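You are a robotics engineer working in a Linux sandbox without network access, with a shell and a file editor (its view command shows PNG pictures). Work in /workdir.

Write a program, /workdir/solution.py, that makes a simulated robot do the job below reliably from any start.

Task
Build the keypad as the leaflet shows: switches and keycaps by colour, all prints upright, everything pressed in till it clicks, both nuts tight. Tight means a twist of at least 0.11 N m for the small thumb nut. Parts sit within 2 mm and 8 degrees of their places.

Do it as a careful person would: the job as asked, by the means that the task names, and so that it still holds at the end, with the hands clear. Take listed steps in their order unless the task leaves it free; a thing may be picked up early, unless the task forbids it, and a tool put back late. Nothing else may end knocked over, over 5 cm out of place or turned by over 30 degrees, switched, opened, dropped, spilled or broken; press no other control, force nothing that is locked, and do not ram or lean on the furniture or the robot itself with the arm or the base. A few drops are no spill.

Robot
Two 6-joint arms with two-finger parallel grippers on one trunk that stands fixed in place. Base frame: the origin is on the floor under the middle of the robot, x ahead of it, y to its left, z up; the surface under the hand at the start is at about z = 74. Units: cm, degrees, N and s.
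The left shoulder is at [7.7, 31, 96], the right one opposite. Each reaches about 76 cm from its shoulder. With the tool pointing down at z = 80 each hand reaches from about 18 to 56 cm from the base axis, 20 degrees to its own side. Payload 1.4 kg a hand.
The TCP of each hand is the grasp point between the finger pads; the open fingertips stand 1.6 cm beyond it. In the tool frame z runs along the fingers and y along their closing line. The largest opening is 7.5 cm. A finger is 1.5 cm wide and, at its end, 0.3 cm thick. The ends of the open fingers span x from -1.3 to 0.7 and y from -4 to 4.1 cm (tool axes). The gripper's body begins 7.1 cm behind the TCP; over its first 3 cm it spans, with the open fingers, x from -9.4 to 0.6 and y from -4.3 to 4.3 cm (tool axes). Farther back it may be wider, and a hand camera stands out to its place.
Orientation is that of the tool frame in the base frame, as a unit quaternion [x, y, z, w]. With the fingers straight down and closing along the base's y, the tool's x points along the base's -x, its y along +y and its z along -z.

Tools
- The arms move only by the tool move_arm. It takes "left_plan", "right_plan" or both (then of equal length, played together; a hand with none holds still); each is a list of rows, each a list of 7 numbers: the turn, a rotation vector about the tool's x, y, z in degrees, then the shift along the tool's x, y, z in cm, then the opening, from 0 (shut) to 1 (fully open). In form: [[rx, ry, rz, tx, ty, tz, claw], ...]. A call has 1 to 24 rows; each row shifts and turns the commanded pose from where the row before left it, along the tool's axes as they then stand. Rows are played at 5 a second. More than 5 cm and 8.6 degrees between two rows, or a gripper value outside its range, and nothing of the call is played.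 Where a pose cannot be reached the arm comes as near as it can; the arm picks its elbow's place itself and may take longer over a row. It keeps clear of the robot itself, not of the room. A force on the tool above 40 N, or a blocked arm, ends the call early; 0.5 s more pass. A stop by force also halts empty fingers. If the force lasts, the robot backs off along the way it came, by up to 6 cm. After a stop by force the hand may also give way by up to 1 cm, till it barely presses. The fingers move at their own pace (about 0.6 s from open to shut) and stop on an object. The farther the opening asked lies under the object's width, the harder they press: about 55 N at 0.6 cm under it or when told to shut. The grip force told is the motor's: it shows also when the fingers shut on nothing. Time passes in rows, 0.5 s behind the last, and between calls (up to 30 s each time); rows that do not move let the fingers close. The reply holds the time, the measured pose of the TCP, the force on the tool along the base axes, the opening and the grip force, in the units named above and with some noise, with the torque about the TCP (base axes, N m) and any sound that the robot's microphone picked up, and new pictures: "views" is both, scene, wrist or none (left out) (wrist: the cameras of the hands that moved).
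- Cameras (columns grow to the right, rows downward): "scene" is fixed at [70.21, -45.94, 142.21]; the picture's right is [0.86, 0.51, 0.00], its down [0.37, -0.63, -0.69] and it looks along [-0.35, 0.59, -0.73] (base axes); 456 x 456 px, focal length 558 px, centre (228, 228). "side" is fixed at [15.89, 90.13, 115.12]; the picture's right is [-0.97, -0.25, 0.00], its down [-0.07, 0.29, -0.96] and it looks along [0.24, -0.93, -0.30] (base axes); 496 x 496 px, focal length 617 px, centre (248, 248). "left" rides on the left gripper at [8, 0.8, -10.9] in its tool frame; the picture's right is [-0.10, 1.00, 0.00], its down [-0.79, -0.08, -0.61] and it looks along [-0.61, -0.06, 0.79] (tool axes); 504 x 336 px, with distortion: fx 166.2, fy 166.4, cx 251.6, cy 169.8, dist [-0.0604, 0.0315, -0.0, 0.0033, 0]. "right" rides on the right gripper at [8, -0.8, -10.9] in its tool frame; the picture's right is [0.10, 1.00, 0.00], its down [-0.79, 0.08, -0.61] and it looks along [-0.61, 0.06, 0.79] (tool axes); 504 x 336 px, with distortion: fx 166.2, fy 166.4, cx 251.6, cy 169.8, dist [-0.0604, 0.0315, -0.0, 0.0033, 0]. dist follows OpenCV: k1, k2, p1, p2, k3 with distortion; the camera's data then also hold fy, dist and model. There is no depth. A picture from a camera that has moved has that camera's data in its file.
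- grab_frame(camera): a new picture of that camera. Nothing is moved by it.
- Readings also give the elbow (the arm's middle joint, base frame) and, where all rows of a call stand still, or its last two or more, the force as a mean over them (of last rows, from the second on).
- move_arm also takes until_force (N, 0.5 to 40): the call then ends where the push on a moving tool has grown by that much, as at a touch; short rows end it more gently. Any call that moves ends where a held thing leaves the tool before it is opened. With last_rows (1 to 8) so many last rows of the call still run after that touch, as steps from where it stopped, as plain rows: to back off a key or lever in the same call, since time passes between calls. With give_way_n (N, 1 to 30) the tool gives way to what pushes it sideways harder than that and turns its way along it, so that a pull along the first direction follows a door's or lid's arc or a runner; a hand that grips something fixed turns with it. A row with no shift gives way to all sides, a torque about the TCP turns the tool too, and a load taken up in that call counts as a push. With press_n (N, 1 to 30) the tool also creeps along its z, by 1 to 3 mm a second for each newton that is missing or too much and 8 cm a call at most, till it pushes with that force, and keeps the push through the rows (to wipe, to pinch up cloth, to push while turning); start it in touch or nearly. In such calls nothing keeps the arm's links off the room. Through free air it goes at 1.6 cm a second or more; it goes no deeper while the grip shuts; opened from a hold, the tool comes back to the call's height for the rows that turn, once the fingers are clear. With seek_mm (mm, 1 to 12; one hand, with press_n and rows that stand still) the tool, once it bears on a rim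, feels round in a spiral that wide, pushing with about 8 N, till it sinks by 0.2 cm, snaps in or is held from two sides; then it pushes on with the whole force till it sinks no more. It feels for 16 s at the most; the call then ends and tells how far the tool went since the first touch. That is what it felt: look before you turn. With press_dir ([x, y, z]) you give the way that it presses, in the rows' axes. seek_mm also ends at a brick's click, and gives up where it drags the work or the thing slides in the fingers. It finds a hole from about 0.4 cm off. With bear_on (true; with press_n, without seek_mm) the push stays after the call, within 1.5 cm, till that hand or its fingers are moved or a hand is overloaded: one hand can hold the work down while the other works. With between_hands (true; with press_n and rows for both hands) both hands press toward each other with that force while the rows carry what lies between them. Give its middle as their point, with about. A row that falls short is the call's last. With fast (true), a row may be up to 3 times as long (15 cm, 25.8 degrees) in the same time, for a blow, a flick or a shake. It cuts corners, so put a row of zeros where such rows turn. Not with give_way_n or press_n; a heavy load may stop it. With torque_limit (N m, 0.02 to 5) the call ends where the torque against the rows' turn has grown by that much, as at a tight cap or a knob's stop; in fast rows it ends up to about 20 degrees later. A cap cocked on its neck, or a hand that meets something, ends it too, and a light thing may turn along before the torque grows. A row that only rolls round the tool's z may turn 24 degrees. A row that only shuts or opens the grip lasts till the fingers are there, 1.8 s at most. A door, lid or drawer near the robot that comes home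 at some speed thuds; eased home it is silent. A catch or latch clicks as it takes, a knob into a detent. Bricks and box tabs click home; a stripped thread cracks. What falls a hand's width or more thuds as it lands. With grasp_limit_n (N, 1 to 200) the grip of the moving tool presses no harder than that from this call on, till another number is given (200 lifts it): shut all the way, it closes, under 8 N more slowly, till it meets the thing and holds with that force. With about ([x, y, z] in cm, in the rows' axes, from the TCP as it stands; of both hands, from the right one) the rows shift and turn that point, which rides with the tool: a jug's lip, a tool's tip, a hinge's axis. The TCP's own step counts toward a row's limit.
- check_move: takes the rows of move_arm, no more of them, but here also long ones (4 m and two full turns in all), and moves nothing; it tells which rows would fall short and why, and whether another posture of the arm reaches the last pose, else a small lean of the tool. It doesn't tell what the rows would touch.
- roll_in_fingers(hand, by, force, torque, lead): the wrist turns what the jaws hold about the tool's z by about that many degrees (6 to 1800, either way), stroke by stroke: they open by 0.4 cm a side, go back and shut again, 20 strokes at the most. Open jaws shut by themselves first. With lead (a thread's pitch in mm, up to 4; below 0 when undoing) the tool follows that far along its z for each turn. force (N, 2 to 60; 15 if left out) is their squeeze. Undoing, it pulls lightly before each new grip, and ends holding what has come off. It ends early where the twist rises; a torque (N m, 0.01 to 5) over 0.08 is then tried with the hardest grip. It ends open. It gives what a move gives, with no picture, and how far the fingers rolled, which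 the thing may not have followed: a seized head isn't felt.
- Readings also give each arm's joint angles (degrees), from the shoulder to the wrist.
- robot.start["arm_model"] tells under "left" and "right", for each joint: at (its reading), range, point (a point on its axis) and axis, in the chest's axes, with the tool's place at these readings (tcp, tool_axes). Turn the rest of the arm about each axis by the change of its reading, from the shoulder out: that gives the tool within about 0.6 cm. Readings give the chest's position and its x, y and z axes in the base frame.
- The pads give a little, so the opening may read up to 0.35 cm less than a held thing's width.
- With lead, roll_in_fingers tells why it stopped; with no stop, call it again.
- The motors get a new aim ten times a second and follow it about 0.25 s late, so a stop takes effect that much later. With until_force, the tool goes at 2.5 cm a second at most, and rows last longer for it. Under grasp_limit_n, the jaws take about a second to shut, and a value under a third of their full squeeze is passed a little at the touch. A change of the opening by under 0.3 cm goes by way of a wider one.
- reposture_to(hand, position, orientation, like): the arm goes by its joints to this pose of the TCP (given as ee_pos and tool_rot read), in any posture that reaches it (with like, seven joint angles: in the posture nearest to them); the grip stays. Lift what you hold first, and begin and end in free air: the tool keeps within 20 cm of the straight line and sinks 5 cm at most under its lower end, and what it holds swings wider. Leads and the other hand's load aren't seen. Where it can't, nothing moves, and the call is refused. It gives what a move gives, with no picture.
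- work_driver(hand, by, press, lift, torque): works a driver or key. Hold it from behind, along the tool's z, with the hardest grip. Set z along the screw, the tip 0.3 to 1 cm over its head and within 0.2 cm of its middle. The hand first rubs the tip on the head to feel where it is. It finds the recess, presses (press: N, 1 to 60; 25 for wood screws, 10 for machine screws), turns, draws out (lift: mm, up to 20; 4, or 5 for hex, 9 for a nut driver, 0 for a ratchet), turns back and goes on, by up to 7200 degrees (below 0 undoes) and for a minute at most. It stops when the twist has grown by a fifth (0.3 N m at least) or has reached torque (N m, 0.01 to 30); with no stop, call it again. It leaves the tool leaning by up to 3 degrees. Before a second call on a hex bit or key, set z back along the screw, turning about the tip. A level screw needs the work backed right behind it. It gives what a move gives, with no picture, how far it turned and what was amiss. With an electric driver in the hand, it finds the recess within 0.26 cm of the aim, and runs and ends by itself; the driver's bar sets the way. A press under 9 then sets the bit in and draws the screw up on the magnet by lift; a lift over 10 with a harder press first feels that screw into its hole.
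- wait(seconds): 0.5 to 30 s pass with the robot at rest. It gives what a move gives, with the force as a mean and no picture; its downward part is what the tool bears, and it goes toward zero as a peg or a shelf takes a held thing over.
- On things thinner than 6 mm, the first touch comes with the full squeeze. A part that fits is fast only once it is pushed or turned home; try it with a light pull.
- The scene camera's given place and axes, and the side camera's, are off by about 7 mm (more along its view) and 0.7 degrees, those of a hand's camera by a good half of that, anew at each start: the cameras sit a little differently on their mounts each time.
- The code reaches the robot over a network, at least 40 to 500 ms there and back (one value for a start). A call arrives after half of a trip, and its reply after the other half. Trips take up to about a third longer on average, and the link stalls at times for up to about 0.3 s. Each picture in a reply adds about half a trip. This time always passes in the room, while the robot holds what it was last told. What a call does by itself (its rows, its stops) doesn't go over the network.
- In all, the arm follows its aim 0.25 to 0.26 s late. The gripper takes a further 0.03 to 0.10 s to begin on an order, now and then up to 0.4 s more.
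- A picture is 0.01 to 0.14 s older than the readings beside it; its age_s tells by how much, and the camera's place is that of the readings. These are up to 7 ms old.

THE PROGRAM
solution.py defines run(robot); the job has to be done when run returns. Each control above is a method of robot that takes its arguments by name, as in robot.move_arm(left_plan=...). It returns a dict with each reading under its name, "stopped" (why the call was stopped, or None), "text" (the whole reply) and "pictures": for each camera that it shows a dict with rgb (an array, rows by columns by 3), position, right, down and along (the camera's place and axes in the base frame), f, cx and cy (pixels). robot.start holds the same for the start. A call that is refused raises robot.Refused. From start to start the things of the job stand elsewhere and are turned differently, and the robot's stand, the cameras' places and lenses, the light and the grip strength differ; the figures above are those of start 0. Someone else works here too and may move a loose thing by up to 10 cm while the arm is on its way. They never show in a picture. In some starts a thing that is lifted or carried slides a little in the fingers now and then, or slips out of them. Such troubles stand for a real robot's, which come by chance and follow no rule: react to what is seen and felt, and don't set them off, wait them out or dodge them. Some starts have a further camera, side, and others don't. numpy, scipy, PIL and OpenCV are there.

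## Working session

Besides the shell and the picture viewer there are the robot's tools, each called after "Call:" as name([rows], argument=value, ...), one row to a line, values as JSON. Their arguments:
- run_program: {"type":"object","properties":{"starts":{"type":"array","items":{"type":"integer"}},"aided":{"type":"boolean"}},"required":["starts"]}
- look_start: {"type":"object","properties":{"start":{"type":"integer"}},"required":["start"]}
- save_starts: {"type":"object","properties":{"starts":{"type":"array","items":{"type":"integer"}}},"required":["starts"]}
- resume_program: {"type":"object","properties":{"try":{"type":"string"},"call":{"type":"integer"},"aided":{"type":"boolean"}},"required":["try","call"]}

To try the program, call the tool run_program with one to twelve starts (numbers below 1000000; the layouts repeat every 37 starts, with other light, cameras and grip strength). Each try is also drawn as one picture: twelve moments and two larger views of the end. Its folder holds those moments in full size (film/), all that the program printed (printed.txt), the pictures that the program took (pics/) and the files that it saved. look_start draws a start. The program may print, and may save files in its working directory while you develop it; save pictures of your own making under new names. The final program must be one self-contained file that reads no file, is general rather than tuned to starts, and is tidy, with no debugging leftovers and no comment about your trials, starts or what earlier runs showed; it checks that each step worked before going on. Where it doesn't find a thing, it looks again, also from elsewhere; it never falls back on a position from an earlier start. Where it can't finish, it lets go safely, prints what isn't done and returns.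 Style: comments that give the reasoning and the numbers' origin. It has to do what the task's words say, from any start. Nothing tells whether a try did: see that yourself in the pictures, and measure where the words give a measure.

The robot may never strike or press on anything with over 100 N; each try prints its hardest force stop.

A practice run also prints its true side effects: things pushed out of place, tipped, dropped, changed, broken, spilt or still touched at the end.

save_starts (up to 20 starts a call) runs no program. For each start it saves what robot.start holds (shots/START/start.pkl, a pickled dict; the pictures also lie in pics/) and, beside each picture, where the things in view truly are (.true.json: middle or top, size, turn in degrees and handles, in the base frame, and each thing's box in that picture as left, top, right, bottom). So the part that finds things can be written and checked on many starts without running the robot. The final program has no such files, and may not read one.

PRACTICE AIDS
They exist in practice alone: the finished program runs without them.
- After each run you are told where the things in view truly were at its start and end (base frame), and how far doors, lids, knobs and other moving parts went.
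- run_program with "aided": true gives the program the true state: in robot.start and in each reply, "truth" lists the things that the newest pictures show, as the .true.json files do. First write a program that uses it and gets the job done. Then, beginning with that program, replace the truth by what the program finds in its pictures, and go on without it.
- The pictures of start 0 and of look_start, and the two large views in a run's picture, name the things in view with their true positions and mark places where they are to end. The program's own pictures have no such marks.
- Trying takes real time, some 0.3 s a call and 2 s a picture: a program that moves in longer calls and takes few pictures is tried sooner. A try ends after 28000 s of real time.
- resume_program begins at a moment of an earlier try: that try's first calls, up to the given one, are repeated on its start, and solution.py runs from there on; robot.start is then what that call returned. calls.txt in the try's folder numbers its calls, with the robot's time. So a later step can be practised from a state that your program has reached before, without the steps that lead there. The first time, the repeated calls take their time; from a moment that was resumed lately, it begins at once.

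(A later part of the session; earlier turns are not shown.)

```bash
cd /workdir; wc -l src/*.py exp/*.py tools/*.py; cat build.sh
```

```text
   106 src/a_geom.py
    88 src/b_shapes.py
    93 src/c_parts.py
   151 src/d_shot.py
   248 src/e_arm.py
   205 src/f_world.py
   204 src/fa_find.py
    68 src/fb_terrain.py
   175 src/g_plan.py
   198 src/h_bench.py
   427 src/i_job.py
    16 exp/b1.py
    50 exp/base.py
    34 exp/d1.py
    16 exp/dbg.py
    34 exp/dev.py
    19 exp/e1.py
    28 exp/e2.py
    28 exp/e3.py
     2 exp/k1.py
    23 exp/kin.py
    80 exp/p0.py
    20 exp/p1.py
    18 exp/p2.py
    18 exp/p3.py
    36 exp/p4.py
    19 exp/p5.py
    19 exp/p6.py
    71 exp/p7.py
    17 exp/p7a.py
    81 exp/p8.py
    32 exp/p9.py
    22 exp/q1.py
    14 tools/an14.py
    14 tools/an14b.py
    16 tools/an14c.py
     8 tools/an15.py
    12 tools/ba0.py
    15 tools/ba1.py
    14 tools/body.py
    18 tools/body2.py
    19 tools/c1.py
    10 tools/c2.py
    16 tools/c3.py
    48 tools/c4.py
    22 tools/c5.py
    13 tools/c6.py
     8 tools/c7.py
    21 tools/c8.py
    12 tools/c9.py
    19 tools/cal1.py
    56 tools/common.py
    20 tools/data.py
    65 tools/dims.py
     5 tools/ed.py
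    32 tools/err.py
    43 tools/fing.py
    14 tools/lagplot.py
     8 tools/lib.py
    22 tools/mont.py
    19 tools/reach.py
    25 tools/rep.py
     8 tools/s1.py
    14 tools/s10.py
     6 tools/s11.py
    13 tools/s12.py
    19 tools/s13.py
    12 tools/s2.py
     6 tools/s3.py
     5 tools/s4.py
    14 tools/s5.py
    15 tools/s6.py
    20 tools/s7.py
     6 tools/s8.py
    11 tools/s9.py
     6 tools/t1.py
    12 tools/t2.py
    14 tools/t3.py
    16 tools/tab.py
    14 tools/taps.py
  3465 total
#!/bin/bash
# dev build: ./build.sh [extra files]; final build: ./build.sh final
cd /workdir
if [ "$1" = final ]; then cat $(ls src/*.py | LC_ALL=C sort) | grep -v '#D$' > solution.py
else cat $(ls src/*.py | LC_ALL=C sort) exp/dbg.py exp/dev.py "$@" > solution.py; fi
python -m py_compile solution.py
```

```bash
cd /workdir; cat src/i_job.py
```

```text
# ---------------------------------------------------------------- the job

# The leaflet's steps: what goes where.
STEPS = [('board', 'green', (0, 0)), ('plate', 'white', (0, 0)), *[('nut', 'brass', place) for place in STUDS],
         ('display', 'navy', WINDOWS['display']), ('controller', 'purple', WINDOWS['controller']),
         *[(kind, colour, place) for kind in ('switch', 'cap') for colour, place in zip(KEY_COLOURS, KEYS)],
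         *[('knob', 'black', place) for place in SHAFTS]]


class Hold:
    """A part in a hand. `pose` is the part's, print upright, in tool axes."""

    def __init__(self, grasp, thing, pose):
        self.grasp, self.arm, self.thing, self.pose = grasp, grasp.arm, thing, pose
        self.spec = SPECS[thing.kind]

    @property
    def firm(self):
        return -0.45 < self.arm.opening - self.grasp.width < 0.2    # the pads give by up to 0.35 cm

    @property
    def corners(self):
        return self.pose(self.thing.shape.corners())

    def fit(self, shot):
        """The part's pose in a picture. The pads fix all but its place between them and its turn about
        their closing line; a wide fit is believed only if it explains clearly more."""
        shot = copy.copy(shot)
        shot.pose = self.arm.mount
        long = self.thing.kind in LONG_PARTS
        near = Fit([shot], self.thing.shape, self.pose, [0.02, 0.04 if long else 0.015, 0.03, 0.3, 0.05, 0.12 if long else 0.05], 4.5)
        wide = Fit([shot], self.thing.shape, self.pose, [0.15, 0.15, 0.1, 0.4, 0.3, 0.4] if self.grasp.rough
                   else [0.04, 0.12, 0.05, 0.4, 0.06, 0.3], 9)
        fit = wide if wide.count > 1.2 * near.count + 5 else near
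        d = fit.pose.minus(self.pose); say('  in hand', 'WIDE' if fit is wide else '', float(near.share), float(wide.share), near.count, np.degrees(d[:3]), d[3:])  #D
        return fit


class Hole:
    """What is known of where a hole truly is, as odds for its offset from where the pictures put it."""

    OFFSETS = np.moveaxis(np.mgrid[-0.45:0.46:0.025, -0.45:0.46:0.025], 0, -1)

    def __init__(self, play):
        far = np.linalg.norm(self.OFFSETS, axis=2)
        self.play, self.odds = play, np.exp(-0.5 * (far / 0.08) ** 2) + 0.05 * np.exp(-0.5 * (far / 0.2) ** 2)

    def missed(self, offset):
        self.odds *= 1 - 0.8 * np.exp(-(np.linalg.norm(self.OFFSETS - offset[:2], axis=2) / self.play) ** 4)

    @property
    def best(self):
        """Where to aim, as taps scatter by 0.07 cm."""
        odds = ndimage.gaussian_filter(self.odds, 0.07 / 0.025)
        return np.r_[self.OFFSETS[np.unravel_index(np.argmax(odds), odds.shape)], 0]


class Job(Bench):

    def __init__(self, robot):
        super().__init__(robot)
        self.hold, self.todo = None, list(STEPS)

    def build(self):
        self.survey()
        for kind, colour, place in STEPS:
            if skip(self, kind, colour): continue  #D
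            self.attempt(kind, colour, place)
            self.todo.pop(0)

    def attempt(self, kind, colour, place):
        try:
            self.install(kind, colour, Pose([*place, SPECS[kind].seat]))
            if kind == 'nut' and not skip(self, 'screw', colour):
                self.screw(place)
        except (Trouble, NotFound) as trouble:
            say('GAVE UP', kind, colour, trouble)
            print('GAVE UP', kind, colour)
            if kind in LONG_PARTS: raise

    def install(self, kind, colour, seat):
        """Bring one part to its seat on the keypad, trying anew after whatever goes wrong."""
        for _ in range(8):
            try:
                self.find('base', None, self.pad.pose.p)
                target = self.pad.pose * seat
                thing = self.find(kind, colour, target.p)
                say('PART', thing.name, ps(thing.pose), 'votes', thing.votes, clock(self))  #D
                grasp, pose, final = Planner(self, thing).plan(target)
                turned_seat = self.pad.pose.inv() * pose
                self.pick(thing, grasp)
                if final:
                    return self.insert(turned_seat)
                self.set_down(pose)
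            except Trouble as trouble:
                say('  TROUBLE', trouble, clock(self))  #D
                reason = trouble
                self.recover()
        raise Trouble(f'the {colour} {kind} would not go in: {reason}')

    def recover(self):
        """Get the hand into free air, and put back on the table what it still holds."""
        arm, hold = self.busy, self.hold
        if arm and arm.tool.p[2] < CRUISE - 3:
            arm.shift([0, 0, 2.5], pace=1)
        if hold and arm.opening > 0.3:
            spot = Planner(self, hold.thing).spot(hold.grasp)
            with suppress(Trouble):
                self.set_down(spot or hold.thing.upright)
        if self.hold:
            self.wanted.append((hold.thing.kind, hold.thing.colour))
            self.clues[:0] = [arm.tool.p, hold.thing.pose.p]
            self.hold = None

    def lower(self, arm, goal):
        """Bring the fingers down to a pose. Friction holds the joints back, so the miss is taken out step by
        step. It would take a centimetre of command to turn them round, so from too low they come anew."""
        offset = np.zeros(6)
        for k in range(5):
            start = arm.chain.forward(arm.reach(goal))[0].nudged(offset)
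            arm.follow(between(arm.aim, start.raised(1.5), 2) + [start.raised(0.6)])
            for gain in (0.8, 0.7, 0.7, 0.7, 0.7):
                miss = goal.minus(arm.tool)
                if gain < 0.8 and miss[5] > -0.08 - 0.02 * k:
                    break
                arm.shift(miss * [1, 1, 1, 1, 1, gain], pace=1)
            miss = goal.minus(arm.tool)
            say('  lowered', k, np.degrees(miss[:3]), miss[3:])  #D
            if miss[5] < -0.5:
                raise Trouble('a finger stands on something')
            if miss[5] < 0.1 + 0.03 * k and norm(miss[3:5]) < 0.22 + 0.04 * k:
                return
            offset = (arm.aim.minus(start) + offset + 0.5 * miss) * [1, 1, 1, 1, 1, 0]
        raise Trouble('the fingers do not come to their place')

    def pick(self, thing, grasp):
        arm, planned = grasp.arm, thing.upright
        thing.failures.append(grasp.key)
        self.travel(arm, grasp.at(planned).raised(HOVER), grasp.opening)
        if not self.confirm(thing, *self.look(arm, thing)):
            raise Trouble(f'the {thing.name} is not where it was')
        if norm(thing.upright.minus(planned)[:3]) > 0.5:
            thing.failures.pop()
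            raise Trouble(f'the print of the {thing.name} points another way')
        goal = grasp.at(thing.upright)
        on_table = goal(hand_points(grasp.opening))[:, 2].min() < TABLE + 0.1
        self.lower(arm, goal.raised(0.3 * on_table))
        if on_table:
            arm.press(goal.p[2], 3)
        # The jaws centre the part and line it up with their pads.
        seen, usual = arm.tool.inv() * thing.upright, grasp.tool.inv()
        hold = Hold(grasp, thing, Pose([seen.p[0], usual.p[1], seen.p[2]], usual.R))
        arm.grip(0, grasp_limit_n=200)
        say('  grip', arm.opening, 'table' if on_table else '', 'off', seen.p - usual.p, 'F', arm.force)  #D
        if not hold.firm:
            arm.grip(grasp.opening)
            raise Trouble(f'the jaws did not close on the {thing.name} as they should')
        self.hold = hold
        self.world.drop(thing)
        self.wanted.remove((thing.kind, thing.colour))
        arm.move(goal.raised(HOVER), pace=1.5)
        self.check_hold(self.look(arm, load=self.load)[0])
        if thing.kind in LONG_PARTS:
            self.covered.append(thing.pose.p)   # it may have lain on other parts
        thing.failures.pop()

    @property
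    def load(self):
        """The held part, as something that hides others."""
        return self.hold.thing.shape.hiding().at(self.hold.arm.tool * self.hold.pose)

    def check_hold(self, shot):
        """Measure the held part in a picture that has the bare table behind it."""
        hold = self.hold
        fit = hold.fit(shot) if hold.firm else None
        if not fit or fit.share < 0.25 or np.degrees(norm(fit.pose.minus(hold.grasp.tool.inv())[:3])) > 12:
            raise Trouble(f'the {hold.thing.name} has slipped')
        hold.pose = fit.pose

    def carry(self, pose):
        """Take the held part to a pose."""
        self.travel(self.hold.arm, pose * self.hold.pose.inv(), load=self.hold.corners)
        if not self.hold.firm:
            raise Trouble(f'the {self.hold.thing.name} has slipped')

    def let_go(self):
        arm = self.hold.arm
        arm.ease()
        arm.grip(self.hold.grasp.width + 0.9)
        arm.move(arm.leant(arm.tool.raised(HOVER)), pace=1.5)
        self.hold = None

    def put_back(self, thing, pose):
        """List a part among those that lie about again."""
        thing.pose, thing.votes, thing.failures = pose, np.roll(thing.votes, -np.argmax(thing.votes)), []
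        self.wanted.append((thing.kind, thing.colour))
        self.world.add(thing)

    def set_down(self, pose):
        hold, arm = self.hold, self.hold.arm
        goal = pose * hold.pose.inv()
        self.travel(arm, goal.raised(HOVER), load=hold.corners)
        arm.move(goal.raised(0.5), pace=1.5)
        arm.press(goal.p[2], 2.5)
        left = arm.tool * hold.pose
        say('  set down', ps(left), clock(self))  #D
        self.let_go()
        self.put_back(hold.thing, standing(*left.p[:2], left.yaw, pose.p[2]))

    def insert(self, seat):
        """Put the held part into its seat, which is given in the keypad's axes."""
        hold, arm, spec = self.hold, self.hold.arm, self.hold.spec
        long, hole = hold.thing.kind in LONG_PARTS, Hole(spec.play)
        rim = seat.raised(spec.rim - spec.seat)
        aside = long
        for _ in range(5):
            if aside:
                # Beside the keypad the part hides none of it, and has the bare table behind it.
                across = 7.5 * np.sign(self.pad.pose.inv()(arm.shoulder)[1]) - seat.p[1]
                tool = self.pad.pose * rim.moved([0, across, 2.5]) * hold.pose.inv()
                self.carry(arm.leant(tool) * hold.pose)
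                self.check_hold(self.look_at_pad())
            self.carry(self.pad.pose * rim.raised(1.2))
            if not long:
                shot = self.look_at_pad()
                if norm(hold.fit(shot).pose.p - hold.pose.p) > 0.15 and not aside:
                    aside = True
                    continue
            if self.tap(self.pad.pose * rim * hold.pose.inv(), hole):
                return self.finish(seat)
            arm.shift([0, 0, 2], pace=1)
            aside = True
        raise Trouble(f'the {hold.thing.name} finds no hole')

    def look_at_pad(self):
        shot, shown = self.look(self.hold.arm, self.pad, self.load)
        say('  pad', ps(self.pad.pose), shot.long.get('base'), 'slip', np.degrees(shot.slip[:3]), shot.slip[3:], clock(self))  #D
        if not shown:
            self.world.drop(self.pad)
            self.clues.insert(0, self.pad.pose.p)
            raise Trouble('the keypad is not where it was')
        return shot

    def tap(self, goal, hole):
        """Tap the part on the rim of its hole until it goes in. goal: the tool's pose with the part on
        the rim. Only the shoulder's joint lifts and drops it: the others stay put by their friction,
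        so the taps land within a millimetre of each other."""
        arm, spec, cap = self.hold.arm, self.hold.spec, self.hold.thing.kind == 'cap'
        command, depth = arm.reach(goal), spec.rim - spec.seat
        # Degrees of that joint for 0.5 cm up and 0.6 cm down, and for its friction.
        rate = -arm.chain.forward(command)[1][5, 1]
        up, down = np.outer([-0.7 - 0.5 / rate, 0.8 + 0.6 / rate], np.eye(6)[1])
        # The first tap is meant to miss, and tells the rim's height. A cap sinks too little to be judged by that.
        aims = [hole.best] if cap else [self.pad.pose.R @ [0, -0.35, 0], hole.best]
        level = 0.15 if cap else None
        arm.sounds.append('')
        arm.move(goal.moved(aims[0]).raised(0.7), pace=1)
        command = arm.reach(goal.moved(aims[0]))
        for _ in range(13):
            if aims:
                aim = aims.pop(0)
                for gain in (0.9, 0.6):
                    arm.play([command + up] * 2)
                    command = command + gain * arm.correction(goal.moved(aim).minus(arm.tool))
            if not arm.play([command + up, *np.linspace(command + up, command + down, 4)]) or not self.hold.firm:
                raise Trouble(f'the {self.hold.thing.name} has slipped')
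            landed = arm.tool.minus(goal)
            say('   tap' if level is not None else '   ref', 'aim', aim[:2], 'at', landed[3:], 'F', float(arm.force[2]), heard(arm))  #D
            TAPS.append((self.hold.thing.name, arm.name, goal.p, goal.R, landed, self.pad.pose.R, level is None, self.hold.pose.p, arm.mount.p))  #D
            if level is None:
                level = min(landed[5], 0.3)
            if arm.clicked or landed[5] < level - 0.15 * (not cap) and self.press_in(goal.p[2] + level - depth):
                TAPS.append('in')  #D
                return True
            hole.missed(landed[3:])
            if not aims:
                miss, change = goal.moved(aim).minus(arm.tool), np.r_[0, 0, 0, hole.best - aim]
                command, aim = command + arm.correction(0.4 * miss * [1, 1, 1, 1, 1, 0] + change), hole.best
        return False

    def press_in(self, height):
        """Press lightly. The part is in if it clicks, or if the tool gets most of the way to this height."""
        arm, spec = self.hold.arm, self.hold.spec
        arm.press(max(height, arm.tool.p[2] - 1), 6)
        short = arm.tool.p[2] - height
        say('   press short', float(short), 'F', arm.force, heard(arm))  #D
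        return arm.clicked or self.hold.thing.kind != 'cap' and short < 0.4 * (spec.rim - spec.seat)

    def finish(self, seat):
        """Let go of a part that is in, see that it is home, and make it one with the keypad."""
        thing, arm = self.hold.thing, self.hold.arm
        d = (arm.tool * self.hold.pose).minus(self.pad.pose * seat); say('  IN', thing.name, arm.name, 'residual', d[3:] @ arm.tool.R, d[3:] @ self.pad.pose.R, clock(self))  #D
        pose = Pose((arm.tool * self.hold.pose).p, (self.pad.pose * seat).R)
        self.let_go()
        shape = thing.shape.at(seat)
        if thing.kind in LONG_PARTS:
            self.check_level(arm, thing, seat)
            self.pad.colour = thing.colour
            self.pad.shape = shape + (self.pad.shape if thing.kind == 'board' else self.pad.shape.hiding())
        elif thing.kind == 'nut' or arm.clicked or self.poke(arm, thing, pose):
            self.pad.shape += shape.hiding()
        else:
            after(self, arm, thing, seat)  #D
            self.put_back(thing, self.pad.pose * seat.raised(0.1))
            thing.votes = -0.3 * np.eye(len(thing.votes))[0]    # a catch takes only with the print upright
            raise Trouble(f'the {thing.name} does not click')
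        after(self, arm, thing, seat)  #D

    def poke(self, arm, thing, pose):
        """Press on a part with the shut fingertips till it clicks. Out of the jaws it finds its own middle."""
        R = arm.tool.R
        top = pose([0, 0, thing.shape.corners()[:, 2].max()])
        goal = Pose(top - R @ [0.15 - np.clip(1.5 * R[2, 0], -0.35, 0.35), 0, TIP], R)      # by the tip's lower end
        arm.grip(0)
        self.lower(arm, goal.raised(0.5))
        for force in (7, 13, 20):
            arm.press(goal.p[2], force)
            say('   poke', force, goal.minus(arm.tool)[3:], 'F', arm.force, heard(arm))  #D
            if arm.clicked:
                break
        arm.ease()
        arm.move(arm.leant(goal.raised(HOVER)), pace=1.5)
        return arm.clicked

    def check_level(self, arm, thing, seat):
        """Board and plate make no click, so a picture has to show that they are down on both studs.
        On a stud's tip they would be 1.3 cm higher there."""
        pose = self.pad.pose * seat
        shot = self.look(arm, load=thing.shape.hiding().at(pose))[0]
        fits = [Fit([shot], thing.shape, pose * Pose([0, 0, 0.65 * abs(ends)], about_y(5 * ends)), [0.05, 0.1, 0.05, 0.4, 0.4, 0.5], 6)
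                for ends in (0, -1, 1)]
        fit = max(fits, key=lambda fit: fit.count * (1.2 if fit is fits[0] else 1))
        studs = np.c_[STUDS, [0, 0]]
        off = fit.pose(studs) - pose(studs)
        say('  level', [f.count for f in fits], float(fit.share), off.ravel())  #D
        if fit.share < 0.3 or np.linalg.norm(off, axis=1).max() > 0.7:
            self.put_back(thing, fit.pose)
            raise Trouble(f'the {thing.name} does not lie flat on its studs')

    def stroke(self, nut):
        """The longest row of grasps, clockwise, through which one hand can turn a nut."""
        planner, rows = Planner(self, Thing('nut', nut, 'brass')), []
        planner.others = []
        for arm, lean in product(self.arms, (0, 8, 16, 24, 32)):
            ahead = round(arm.bearing(nut.p) - nut.yaw)
            grasps = [Grasp(arm, planner.spec.handle, ahead + heading, lean) for heading in range(120, -121, -8)]
            for fine, row in groupby(grasps, lambda grasp: planner.strain(grasp, nut) < 3.5):
                rows += [list(row)] * fine
        for row in sorted(rows, key=lambda row: -len(row) / (1 + row[0].lean / 25)):
            for part in (row, row[len(row) // 3:], row[:-len(row) // 3]):
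                tools = [grasp.at(nut) for grasp in (part[0], part[len(part) // 2], part[-1])]
                if len(part) > 4 and self.allows(part[0].arm, tools[0].raised(HOVER), *tools):
                    return part
        raise Trouble('no hand can turn the nut')

    def screw(self, place):
        """Run a nut down its stud, stroke by stroke, and tighten it."""
        seat = Pose([*place, 2.65])     # halfway down; the fingers keep this height throughout
        grasps, turned = self.stroke(self.pad.pose * seat), 0
        arm, opening = grasps[0].arm, grasps[0].opening
        say('SCREW', arm.name, grasps[0].lean, len(grasps) * 8, clock(self))  #D
        for _ in range(4):
            self.travel(arm, grasps[0].at(self.pad.pose * seat).raised(HOVER), opening)
            self.look(arm, self.pad)
            nut, offset = self.pad.pose * seat, np.zeros(3)
            path = [arm.reach(grasp.at(nut)) for grasp in grasps]
            free = [arm.chain.forward(joints)[0] for joints in path]
            pressing = [arm.chain.forward(joints + arm.lead(joints, 3))[0] for joints in path]
            self.lower(arm, grasps[0].at(nut))
            while turned < 4000:
                # The thread has 6 turns. For the first 5 a light grip, which slips at 0.12 N m, allows speed.
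                gently = turned > 1800
                arm.grip(0, grasp_limit_n=200 if gently else 20)
                if abs(arm.opening - 1.5) > 0.3:
                    raise Trouble('the nut is not on its stud')
                poses = [pose.moved(offset) for pose in pressing]
                if gently:
                    poses = [half for a, b in zip(poses, poses[1:]) for half in (a.nudged(b.minus(a) / 2), b)]
                    if not arm.follow(poses, torque_limit=0.2):
                        break
                elif not arm.follow(poses, fast=True):
                    break
                turned += 8 * (len(grasps) - 1)
                miss = grasps[-1].at(nut).minus(arm.tool); say('   turned', turned, 'w', arm.opening, miss[3:], float(np.degrees(miss[2])), 'T', arm.reply[arm.name + '_torque'], heard(arm), clock(self))  #D
                arm.claw = opening / FULL_OPENING
                arm.follow([free[-1].moved(offset)] * 2)
                arm.follow([pose.moved(offset) for pose in free[::-2] + free[:1]], fast=True)
                miss = grasps[0].at(nut).p - arm.tool.p
                say('   back', miss, 'offset', offset)  #D
                offset = np.clip(offset + 0.6 * miss, -0.6, 0.6)
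                if abs(miss[2]) > 0.25:
                    arm.follow([free[0].moved(offset)])
            say('  stopped', turned, arm.reply['stopped'], 'T', arm.reply[arm.name + '_torque'], heard(arm), clock(self))  #D
            tight = 'torque' in str(arm.reply['stopped']) and self.twist(arm, nut, opening)
            arm.grip(opening)
            arm.shift([0, 0, HOVER], pace=1.5)
            after(self, arm, None, seat)  #D
            if tight:
                return
        raise Trouble('the nut does not get tight')

    def twist(self, arm, nut, opening):
        """Take a new grip and twist slowly: a tight nut stops the wrist again at once."""
        start, axis = arm.aim, Pose(arm.aim(arm.tool.inv()(nut.p)))
        back = 16 if wrap(np.degrees(np.arctan2(-start.R[0, 1], start.R[1, 1])) - arm.bearing(start.p)) < 0 else 0
        turns = [axis * Pose(R=about_z(angle)) * axis.inv() * start for angle in range(back, back - 21, -2)]
        arm.grip(opening)
        arm.follow(turns[:1])
        arm.grip(0)
        arm.follow(turns, torque_limit=0.2)
        say('  twist', arm.reply['stopped'], 'T', arm.reply[arm.name + '_torque'], 'at', float(np.degrees(arm.read.minus(start)[2])), heard(arm))  #D
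        return 'torque' in str(arm.reply['stopped'])


def run(robot):
    robot = Counted(robot)  #D
    job = Job(robot)
    try:
        job.build()
    except (Trouble, NotFound) as trouble:
        print(f'Not finished: {trouble}. Still to do:', ', '.join(f'{colour} {kind}' for kind, colour, _ in job.todo))
    finally:  #D
        dump(job)  #D
    if job.busy:
        job.park(job.busy)
```

```bash
cd /workdir; cat src/a_geom.py src/b_shapes.py src/c_parts.py src/d_shot.py
```

```text
import copy
import re
from collections import namedtuple
from contextlib import suppress
from itertools import groupby, product

import cv2
import numpy as np
from scipy import fft, ndimage
from scipy.linalg import block_diag
from scipy.spatial.transform import Rotation

TABLE = 74.0            # height of the table top, from the task
UP = np.array([0.0, 0.0, 1.0])


class Trouble(Exception):
    """A step did not work out."""


class NotFound(Exception):
    """A part is nowhere on the table."""


# ---------------------------------------------------------------- poses

def turn(vector):
    """Rotation matrix of a rotation vector (radians)."""
    return cv2.Rodrigues(np.asarray(vector, float))[0]


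def turn_vector(R):
    return Rotation.from_matrix(R).as_rotvec()


def about_x(degrees):
    return turn([np.radians(degrees), 0, 0])


def about_y(degrees):
    return turn([0, np.radians(degrees), 0])


def about_z(degrees):
    return turn([0, 0, np.radians(degrees)])


def wrap(degrees, period=360.0):
    return (degrees + period / 2) % period - period / 2


def norm(v):
    return float(np.linalg.norm(v))


def unit(v):
    return v / np.linalg.norm(v, axis=-1, keepdims=True)


class Pose:
    """A rigid motion: `a * b` chains two, `a(points)` moves points."""

    def __init__(self, p=(0, 0, 0), R=np.eye(3)):
        self.p, self.R = np.array(p, float), np.array(R, float)

    def __mul__(self, other):
        return Pose(self(other.p), self.R @ other.R)

    def __call__(self, points):
        return np.asarray(points, float) @ self.R.T + self.p

    def inv(self):
        return Pose(-self.p @ self.R, self.R.T)

    def moved(self, shift):
        return Pose(self.p + shift, self.R)

    def raised(self, height):
        return self.moved(height * UP)

    def nudged(self, step):
        """Turned about its own origin by step[:3], then shifted by step[3:] (outer axes)."""
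        return Pose(self.p + step[3:], turn(step[:3]) @ self.R)

    def minus(self, other):
        """The step that nudges `other` to this pose."""
        return np.r_[turn_vector(self.R @ other.R.T), self.p - other.p]

    @property
    def yaw(self):
        return float(np.degrees(np.arctan2(self.R[1, 0], self.R[0, 0])))

    @property
    def tilt(self):
        return float(np.degrees(np.arccos(np.clip(self.R[2, 2], -1, 1))))


def between(a, b, pace):
    """Poses on the straight way from a to b, at most `pace` cm apart, without a itself."""
    step = b.minus(a)
    n = max(1, int(np.ceil(norm(step[3:]) / pace)))
    return [a.nudged(step * (k + 1) / n) for k in range(n)]


def standing(x, y, yaw=0.0, z=TABLE):
    return Pose([x, y, z], about_z(yaw))


# ---------------------------------------------------------------- shapes

EDGE_STEP = 0.2         # cm between edge samples: two to three pixels in a near picture


def rectangle(x, y, z, w, h):
    return np.array([[x + i * w / 2, y + j * h / 2, z] for i, j in ((-1, -1), (1, -1), (1, 1), (-1, 1))])


def circle(x, y, z, r, n=20):
    a = np.arange(n) * 2 * np.pi / n
    return np.c_[x + r * np.cos(a), y + r * np.sin(a), np.full(n, z)]


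def edge_samples(a, b, normal1, normal2, outline_only):
    """Rows of (point, direction, the two faces' normals, flag) along one edge.
    Long edges keep clear of their corners, which blur rounds off."""
    length = norm(b - a)
    n = max(1, int(length / (EDGE_STEP * (2 if length > 5 else 1))) - 1)
    places = np.linspace(EDGE_STEP, length - EDGE_STEP, n) / length if n > 1 else [0.5]
    return [np.r_[a + s * (b - a), (b - a) / length, normal1, normal2, outline_only] for s in places]


def solid(*rings, edges='outline'):
    """A convex body through level rings of corners, from the bottom up. edges: 'outline'
    (its silhouette shows), 'top' (the top's rim shows too) or 'none' (it only hides things)."""
    n = len(rings[0])
    sides = [unit(np.cross(np.roll(lo, -1, 0) - lo, hi - lo)) for lo, hi in zip(rings, rings[1:])]
    faces = [np.tile(-UP, (n, 1)), *sides, np.tile(UP, (n, 1))]
    normals = np.vstack([-UP, UP, *sides])
    offsets = np.sum(normals * np.vstack([rings[0][0], rings[-1][0], *rings[:-1]]), 1)
    samples = []
    for k, ring in enumerate(rings if edges != 'none' else ()):
        last = k == len(rings) - 1
        for i in range(n):
            samples += edge_samples(ring[i], ring[(i + 1) % n], faces[k][i], faces[k + 1][i],
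                                    not (last and edges == 'top'))
            if not last and norm(rings[k + 1][i] - ring[i]) > 2 * EDGE_STEP:
                samples += edge_samples(ring[i], rings[k + 1][i], sides[k][i - 1], sides[k][i], True)
    return Shape(samples, [(normals, offsets, np.vstack(rings))])


def mark(ring):
    """The border of a hole or a print on a level face."""
    return Shape([s for a, b in zip(ring, np.roll(ring, -1, 0)) for s in edge_samples(a, b, UP, UP, False)], [])


class Shape:
    """What a thing shows in a picture: samples along its edges, and convex bodies that hide them."""

    def __init__(self, samples, bodies):
        self.samples, self.bodies = np.array(samples, float).reshape(-1, 13), bodies

    def __add__(self, other):
        return Shape(np.vstack([self.samples, other.samples]), self.bodies + other.bodies)

    def at(self, pose):
        s = self.samples
        moved = np.c_[pose(s[:, :3]), (s[:, 3:12].reshape(-1, 3) @ pose.R.T).reshape(-1, 9), s[:, 12]]
        return Shape(moved, [(n @ pose.R.T, d + n @ pose.R.T @ pose.p, pose(c)) for n, d, c in self.bodies])

    def hiding(self):
        return Shape([], self.bodies)

    def corners(self):
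        return np.vstack([c for _, _, c in self.bodies])

    def hides(self, points, eye, skin=0.02):
        """Which lines from the points to the eye pass through a body (shrunk by skin)?"""
        hidden = np.zeros(len(points), bool)
        for normals, offsets, _ in self.bodies:
            room = offsets - skin - points @ normals.T
            pace = (eye - points) @ normals.T
            at = room / np.where(abs(pace) < 1e-9, 1e-9, pace)
            hidden |= np.where(pace < 0, at, 0).max(1, initial=0) < np.where(pace >= 0, at, 1).min(1, initial=1)
        return hidden

    def seen_from(self, eye):
        s = self.samples
        to_eye = eye - s[:, :3]
        front1, front2 = np.sum(to_eye * s[:, 6:9], 1) > 0, np.sum(to_eye * s[:, 9:12], 1) > 0
        s = s[(front1 != front2) | (front1 & (s[:, 12] == 0))]
        return s[~self.hides(s[:, :3], eye)]


NOTHING = Shape([], [])


# ---------------------------------------------------------------- the keypad and its parts
# Sizes in cm, measured in close pictures. A part's frame is in the middle of its foot, with x along
# the row of keys (blue to white) and y toward the knobs, as it sits in the finished keypad.

LENGTH, WIDTH = 16.8, 5.6
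KEY_COLOURS = ('blue', 'green', 'yellow', 'orange', 'red', 'white')     # left to right in the leaflet
KEYS = [(1.905 * (i - 2.5), -1.5) for i in range(6)]
STUDS = [(-7.4, -1.5), (7.4, -1.5)]
SHAFTS = [(-6.0, 1.5), (6.0, 1.5)]
WINDOWS = {'display': (-2.2, 1.5), 'controller': (2.3, 1.5)}


def joined(shapes):
    return sum(shapes, NOTHING)


def box(x, y, low, high, w, h, edges='outline'):
    return solid(rectangle(x, y, low, w, h), rectangle(x, y, high, w, h), edges=edges)


def post(x, y, low, high, r, n=20, edges='outline'):
    return solid(circle(x, y, low, r, n), circle(x, y, high, r, n), edges=edges)


def square(z, side):
    return rectangle(0, 0, z, side, side)


SHAPES = {
    'base': joined([box(0, 0, 0.17, 1.65, 17.72, 5.57),
                    *[box(x, 0, 1.65, 2.2, 0.34, 5.57) for x in (-8.72, 8.72)],
                    *[post(x, y, 1.85, 3.2, 0.18, 12) for x, y in STUDS]]),
    'board': joined([box(0, 0, 0, 0.14, LENGTH, WIDTH),
                     *[mark(circle(x, y, 0.14, 0.215, 8)) for x, y in STUDS + KEYS],
                     *[box(x, y, 0.14, 0.68, 1.2, 1.2, 'top') + post(x, y, 0.68, 2.1, 0.3, 8, 'none') for x, y in SHAFTS]]),
    'plate': joined([box(0, 0, 0, 0.4, LENGTH, WIDTH, 'none'), mark(rectangle(0, 0, 0.4, LENGTH, WIDTH)),
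                     *[mark(rectangle(x, y, 0.4, 1.4, 1.4)) for x, y in KEYS],
                     *[mark(rectangle(x, y, 0.4, 1.28, 1.28)) for x, y in SHAFTS],
                     *[mark(circle(x, y, 0.4, 0.21, 8)) for x, y in STUDS],
                     mark(rectangle(*WINDOWS['display'], 0.4, 3.0, 1.0)),
                     mark(rectangle(*WINDOWS['controller'], 0.4, 3.06, 1.79))]),
    'nut': post(0, 0, 0.1, 1.02, 0.79) + mark(circle(0, 0, 1.08, 0.22, 8)),
    'display': box(0, 0, 0, 0.6, 2.91, 0.87) + box(0, 0, 0.6, 1.22, 3.92, 1.83),
    'controller': box(0, 0, 0, 1.13, 3.0, 1.7) + box(0, 0, 1.13, 1.23, 3.35, 1.72)
    + box(1.33, 0, 1.23, 1.47, 0.66, 0.83, 'top'),
    'switch': joined([solid(square(0, 1.25), square(0.45, 1.38)), solid(square(0.45, 1.54), square(1.12, 1.33), edges='top'),
                      mark(square(1.12, 0.69)), box(0, 0, 1.12, 1.5, 0.4, 0.4, 'none')]),
    'cap': solid(square(0, 1.79), square(0.9, 1.55), square(1.07, 1.44)),
    'knob': post(0, 0, 0, 1.33, 0.965) + mark(circle(0, 0, 1.48, 0.79)),
}
LONG_PARTS = ('base', 'board', 'plate')

# Colours as multiples of the table's.
PAINT = {'blue': (0.45, 0.61, 0.95), 'green': (0.52, 0.84, 0.53), 'yellow': (1.36, 1.09, 0.42),
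         'orange': (1.29, 0.73, 0.41), 'red': (1.12, 0.47, 0.44), 'white': (1.44, 1.33, 1.25),
         'brass': (1.07, 0.83, 0.42), 'black': (0.26, 0.24, 0.25), 'navy': (0.33, 0.33, 0.38),
         'purple': (0.61, 0.39, 0.66), 'steel': (1.05, 0.98, 0.95)}


def mirrored(*half):
    """An outline that is symmetric about the x axis, from its upper half."""
    return np.array([*half, *[(x, -y) for x, y in half[::-1]]])


FORWARD = mirrored((-0.42, 0.31), (0.0, 0.02), (0.0, 0.31), (0.46, 0.0))
PRINTS = {'blue': (-FORWARD, 'white'),
          'green': (mirrored((-0.28, 0.39), (0.38, 0.0)), 'white'),
          'yellow': (FORWARD, 'black'),
          'orange': (mirrored((-0.35, 0.27), (0.02, 0.27), (0.02, 0.4), (0.45, 0.0))[:, ::-1], 'black'),
          'red': (mirrored((-0.38, 0.17), (-0.05, 0.17), (0.36, 0.44)), 'white'),
          'white': (mirrored((-0.42, 0.13), (0.0, 0.13), (0.0, 0.35), (0.42, 0.0))[:, ::-1], 'black')}


def face(kind, colour):
    """A small part's top: its height, the half sizes of its inner part, and the patches on it."""
    if kind == 'cap':
        return 1.06, (0.56, 0.56), [PRINTS[colour]]
    if kind == 'switch':
        return 1.12, (0.56, 0.56), [(square(0, 0.69), 'black'), (square(0, 0.36), colour)]
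    if kind == 'nut':
        return 1.07, (0.48, 0.48), [(circle(0, 0, 0, 0.22), 'black')]
    if kind == 'knob':
        return 1.47, (0.72, 0.72), [(circle(0, 0, 0, 1.1), 'steel'), (circle(0, 0, 0, 0.79), 'black')]
    if kind == 'display':
        return 1.22, (1.6, 0.68), [(rectangle(0, -0.47, 0, 3.0, 0.2), 'steel')]
    return 1.3, (1.56, 0.6), [(rectangle(0.2, 0, 0, 0.7, 0.7), 'black'), (rectangle(1.33, 0, 0, 0.66, 0.83), 'white')]


SMALL_PARTS = [('nut', 'brass'), ('nut', 'brass'), ('display', 'navy'), ('controller', 'purple'),
               *[(kind, colour) for kind in ('switch', 'cap') for colour in KEY_COLOURS],
               ('knob', 'black'), ('knob', 'black')]


# ---------------------------------------------------------------- pictures

# Silhouette of a finger as its hand's camera sees it: (x, distance from the pad's face, z)
# in tool axes, down the front edge, round the tip and up the back edge. Measured in pictures.
FINGER = np.array([(0.70, 2.09, -4.30), (0.70, 1.13, -2.01), (0.68, 0.74, -1.03), (0.68, 0.49, 0.45),
                   (0.70, 0.26, 1.60), (0.70, 0.01, 1.60), (-0.41, 0.0, 1.60), (-1.88, 0.03, 0.04),
                   (-3.94, 0.18, -2.25)])
FINGER_ROOT = np.array([(-4.5, 0.0, -4.0), (0.7, 0.0, -6.5), (0.7, 2.6, -6.5), (0.7, 2.3, -4.6)])
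PALM = np.array([(0.7, -4.6, -4.8), (0.7, 4.6, -4.8), (0.7, 4.9, -8.0), (0.0, 4.0, -13.5),
                 (0.0, -4.0, -13.5), (0.7, -4.9, -8.0)])
TIP = 1.6               # the fingertips stand so far beyond the TCP, from the task


def finger(outline, opening, side):
    return (outline + [0, opening / 2, 0]) * [1, side, 1]


def sample(image, pixels):
    """Interpolated image values at an array of pixel places with two axes before the last."""
    pixels = pixels.astype(np.float32)
    return cv2.remap(image, pixels[..., 0], pixels[..., 1], cv2.INTER_CUBIC, borderMode=cv2.BORDER_REPLICATE)


class Shot:
    """A picture of a hand's camera. `pose` is the best known place of the camera in the room."""

    def __init__(self, picture, arm):
        self.rgb = picture['rgb'].astype(np.float32)
        self.focal = np.array([picture['f'], picture['fy']])
        self.centre = np.array([picture['cx'], picture['cy']])
        self.lens = np.array(picture['dist'], float)
        self.arm, self.read, self.joints, self.opening = arm, arm.read, arm.joints, arm.opening
        self.slip = np.zeros(6)
        self.locate()
        self.mask_gripper()

    def locate(self):
        """Work out the camera's pose anew. Tells how the arm's errors and the slip nudge it."""
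        tool, J = self.arm.corrected(self.read, self.joints)
        self.pose = tool.nudged(self.slip) * self.arm.mount
        A = lever(self.pose.p - tool.p)
        return np.c_[A @ J, both(tool.R), A]

    def mask_gripper(self):
        clear = np.zeros(self.rgb.shape[:2], np.uint8)
        clear[2:-2, 2:-2] = 1
        outline = np.vstack([FINGER, FINGER_ROOT])
        for corners in (finger(outline, self.opening, -1), finger(outline, self.opening, 1), PALM):
            pixels = self.pixels(self.arm.mount.inv()(corners))
            cv2.fillPoly(clear, [np.round(pixels * 16).astype(np.int32)], 0, shift=4)
        self.clearance = cv2.distanceTransform(clear, cv2.DIST_L2, 3)

    @property
    def colours(self):
        """The picture divided by the table's colour, which takes out the camera's cast and gain."""
        return self.rgb / self.arm.table_colour.astype(np.float32)

    def pixels(self, points):
        """Pixels of points given in camera axes (OpenCV's lens model)."""
        k1, k2, p1, p2, k3 = self.lens
        x, y = np.moveaxis(points[..., :2] / np.maximum(points[..., 2:], 0.5), -1, 0)
        r = x * x + y * y
        gain = 1 + r * (k1 + r * (k2 + r * k3))
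        bent = np.stack([x * gain + 2 * p1 * x * y + p2 * (r + 2 * x * x),
                         y * gain + p1 * (r + 2 * y * y) + 2 * p2 * x * y], -1)
        return np.clip(bent * self.focal + self.centre, -2e3, 2e3)

    def project(self, points):
        return self.pixels(self.pose.inv()(points))

    def rays(self, pixels):
        camera = np.array([[self.focal[0], 0, self.centre[0]], [0, self.focal[1], self.centre[1]], [0, 0, 1]])
        flat = cv2.undistortPoints(np.array(pixels, float).reshape(-1, 1, 2), camera, self.lens)[:, 0]
        return unit(np.c_[flat, np.ones(len(flat))]) @ self.pose.R.T

    def on_level(self, pixels, z):
        rays = self.rays(pixels)
        return self.pose.p + rays * (z - self.pose.p[2]) / np.minimum(rays[:, 2:], -0.05)

    def clear(self, pixels, margin=1.5):
        """Which pixels lie in the picture and off the gripper?"""
        rows, columns = self.clearance.shape
        u = np.clip(np.round(pixels[..., 0]), 0, columns - 1).astype(int)
        v = np.clip(np.round(pixels[..., 1]), 0, rows - 1).astype(int)
        return self.clearance[v, u] > margin

    def edges_near(self, pixels, normals, reach, rising=False):
        """How far along each normal the strongest near edge lies (pixels), and its step in colour.
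        rising: only edges from dark to bright count."""
        along = np.arange(-reach - 1, reach + 1.01, 0.5)
        profile = sample(self.rgb, pixels[:, None] + along[:, None] * normals[:, None])
        change = profile[:, 2:] - profile[:, :-2]
        slope = np.maximum(change.sum(2), 0) / 3 ** 0.5 if rising else np.linalg.norm(change, axis=2)
        left, middle, right = slope[:, :-2], slope[:, 1:-1], slope[:, 2:]
        along = along[2:-2]
        peaks = np.where((middle >= left) & (middle > right), middle, 0)
        best = np.arange(len(pixels)), np.argmax(peaks * np.exp(-0.7 * (along / reach) ** 2), 1)
        bend = np.minimum(left[best] - 2 * middle[best] + right[best], -1e-6)
        return along[best[1]] + 0.25 * np.clip((left[best] - right[best]) / bend, -1, 1), peaks[best]


class Fit:
    """A shape's pose, refined until its edges lie on the edges in some pictures.

    spread: the prior's standard deviations about the guess (three turns in radians, three shifts
    in cm, room axes). reach: how far off the guess may be (pixels). behind: what may hide the shape.
    info, pull: what the pictures alone tell of those six numbers. in_view: the part of the edges
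    that is in clear view, share: the part of those that was found, count: how many that is."""

    MIN_STEP = 9.0      # grey levels per pixel; the grain stays below it
    EDGE_SD = 0.45      # pixels; more than one sample's scatter, as neighbours err alike

    def __init__(self, shots, shape, guess, spread, reach=3.0, behind=None):
        self.pose, self.info, self.share, self.count, self.in_view = guess, np.zeros((6, 6)), 0.0, 0, 0.0
        prior = np.diag(np.asarray(spread, float) ** -2)
        for k, r in enumerate(r for r in (12, 9, 9, 6, 6, 4.5, 3, 3, 2, 1.5, 1.5) if r <= reach):
            if k % 3 == 0:
                samples = [shape.seen_from(self.pose.inv()(shot.pose.p)) for shot in shots]
                whole = sum(map(len, samples))
                if behind is not None:
                    samples = [s[~behind.hides(self.pose(s[:, :3]), shot.pose.p, -0.12)] for s, shot in zip(samples, shots)]
            rows = np.vstack([np.zeros((0, 8)), *[self.measure(shot, s, r) for s, shot in zip(samples, shots)]])
            if len(rows) < 5:
                return
            J, offset, strength = rows[:, :6], rows[:, 6], rows[:, 7]
            found = strength > self.MIN_STEP
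            pull, step = prior @ guess.minus(self.pose), np.zeros(6)
            for width in (0.6, 0.3, 0.2, 0.2):
                weight = found * np.minimum(1, strength / 30) / (1 + ((offset - J @ step) / (width * r)) ** 2)
                self.info = (J.T * weight) @ J / self.EDGE_SD ** 2
                step = np.linalg.solve(self.info + prior, (J.T * weight) @ offset / self.EDGE_SD ** 2 + pull)
            self.pose = self.pose.nudged(step)
        self.pull = (J.T * weight) @ (offset - J @ step) / self.EDGE_SD ** 2
        self.count = int(np.sum(found & (abs(offset - J @ step) < 0.7)))
        self.share, self.in_view = self.count / len(found), len(found) / whole

    def measure(self, shot, samples, reach):
        """Per edge sample in clear view: how the six numbers move it across its edge,
        how far off the picture's edge lies, and how strong that is."""
        points, along = self.pose(samples[:, :3]), samples[:, 3:6] @ self.pose.R.T
        pixels = shot.project(points + np.vstack([np.zeros(3), 0.01 * np.eye(3)])[:, None])
        clear = shot.clear(pixels[0], 1.0 + 0.5 * reach)
        if not clear.any():
            return np.zeros((0, 8))
        pixels, rates = pixels[0, clear], 100 * (pixels[1:, clear] - pixels[0, clear])
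        normals = unit(np.einsum('an,anb->nb', along[clear].T, rates)[:, ::-1] * [1, -1] + 1e-12)
        rates = np.einsum('anb,nb->na', rates, normals)
        return np.column_stack([np.cross(points[clear] - self.pose.p, rates), rates,
                                *shot.edges_near(pixels, normals, reach)])
```

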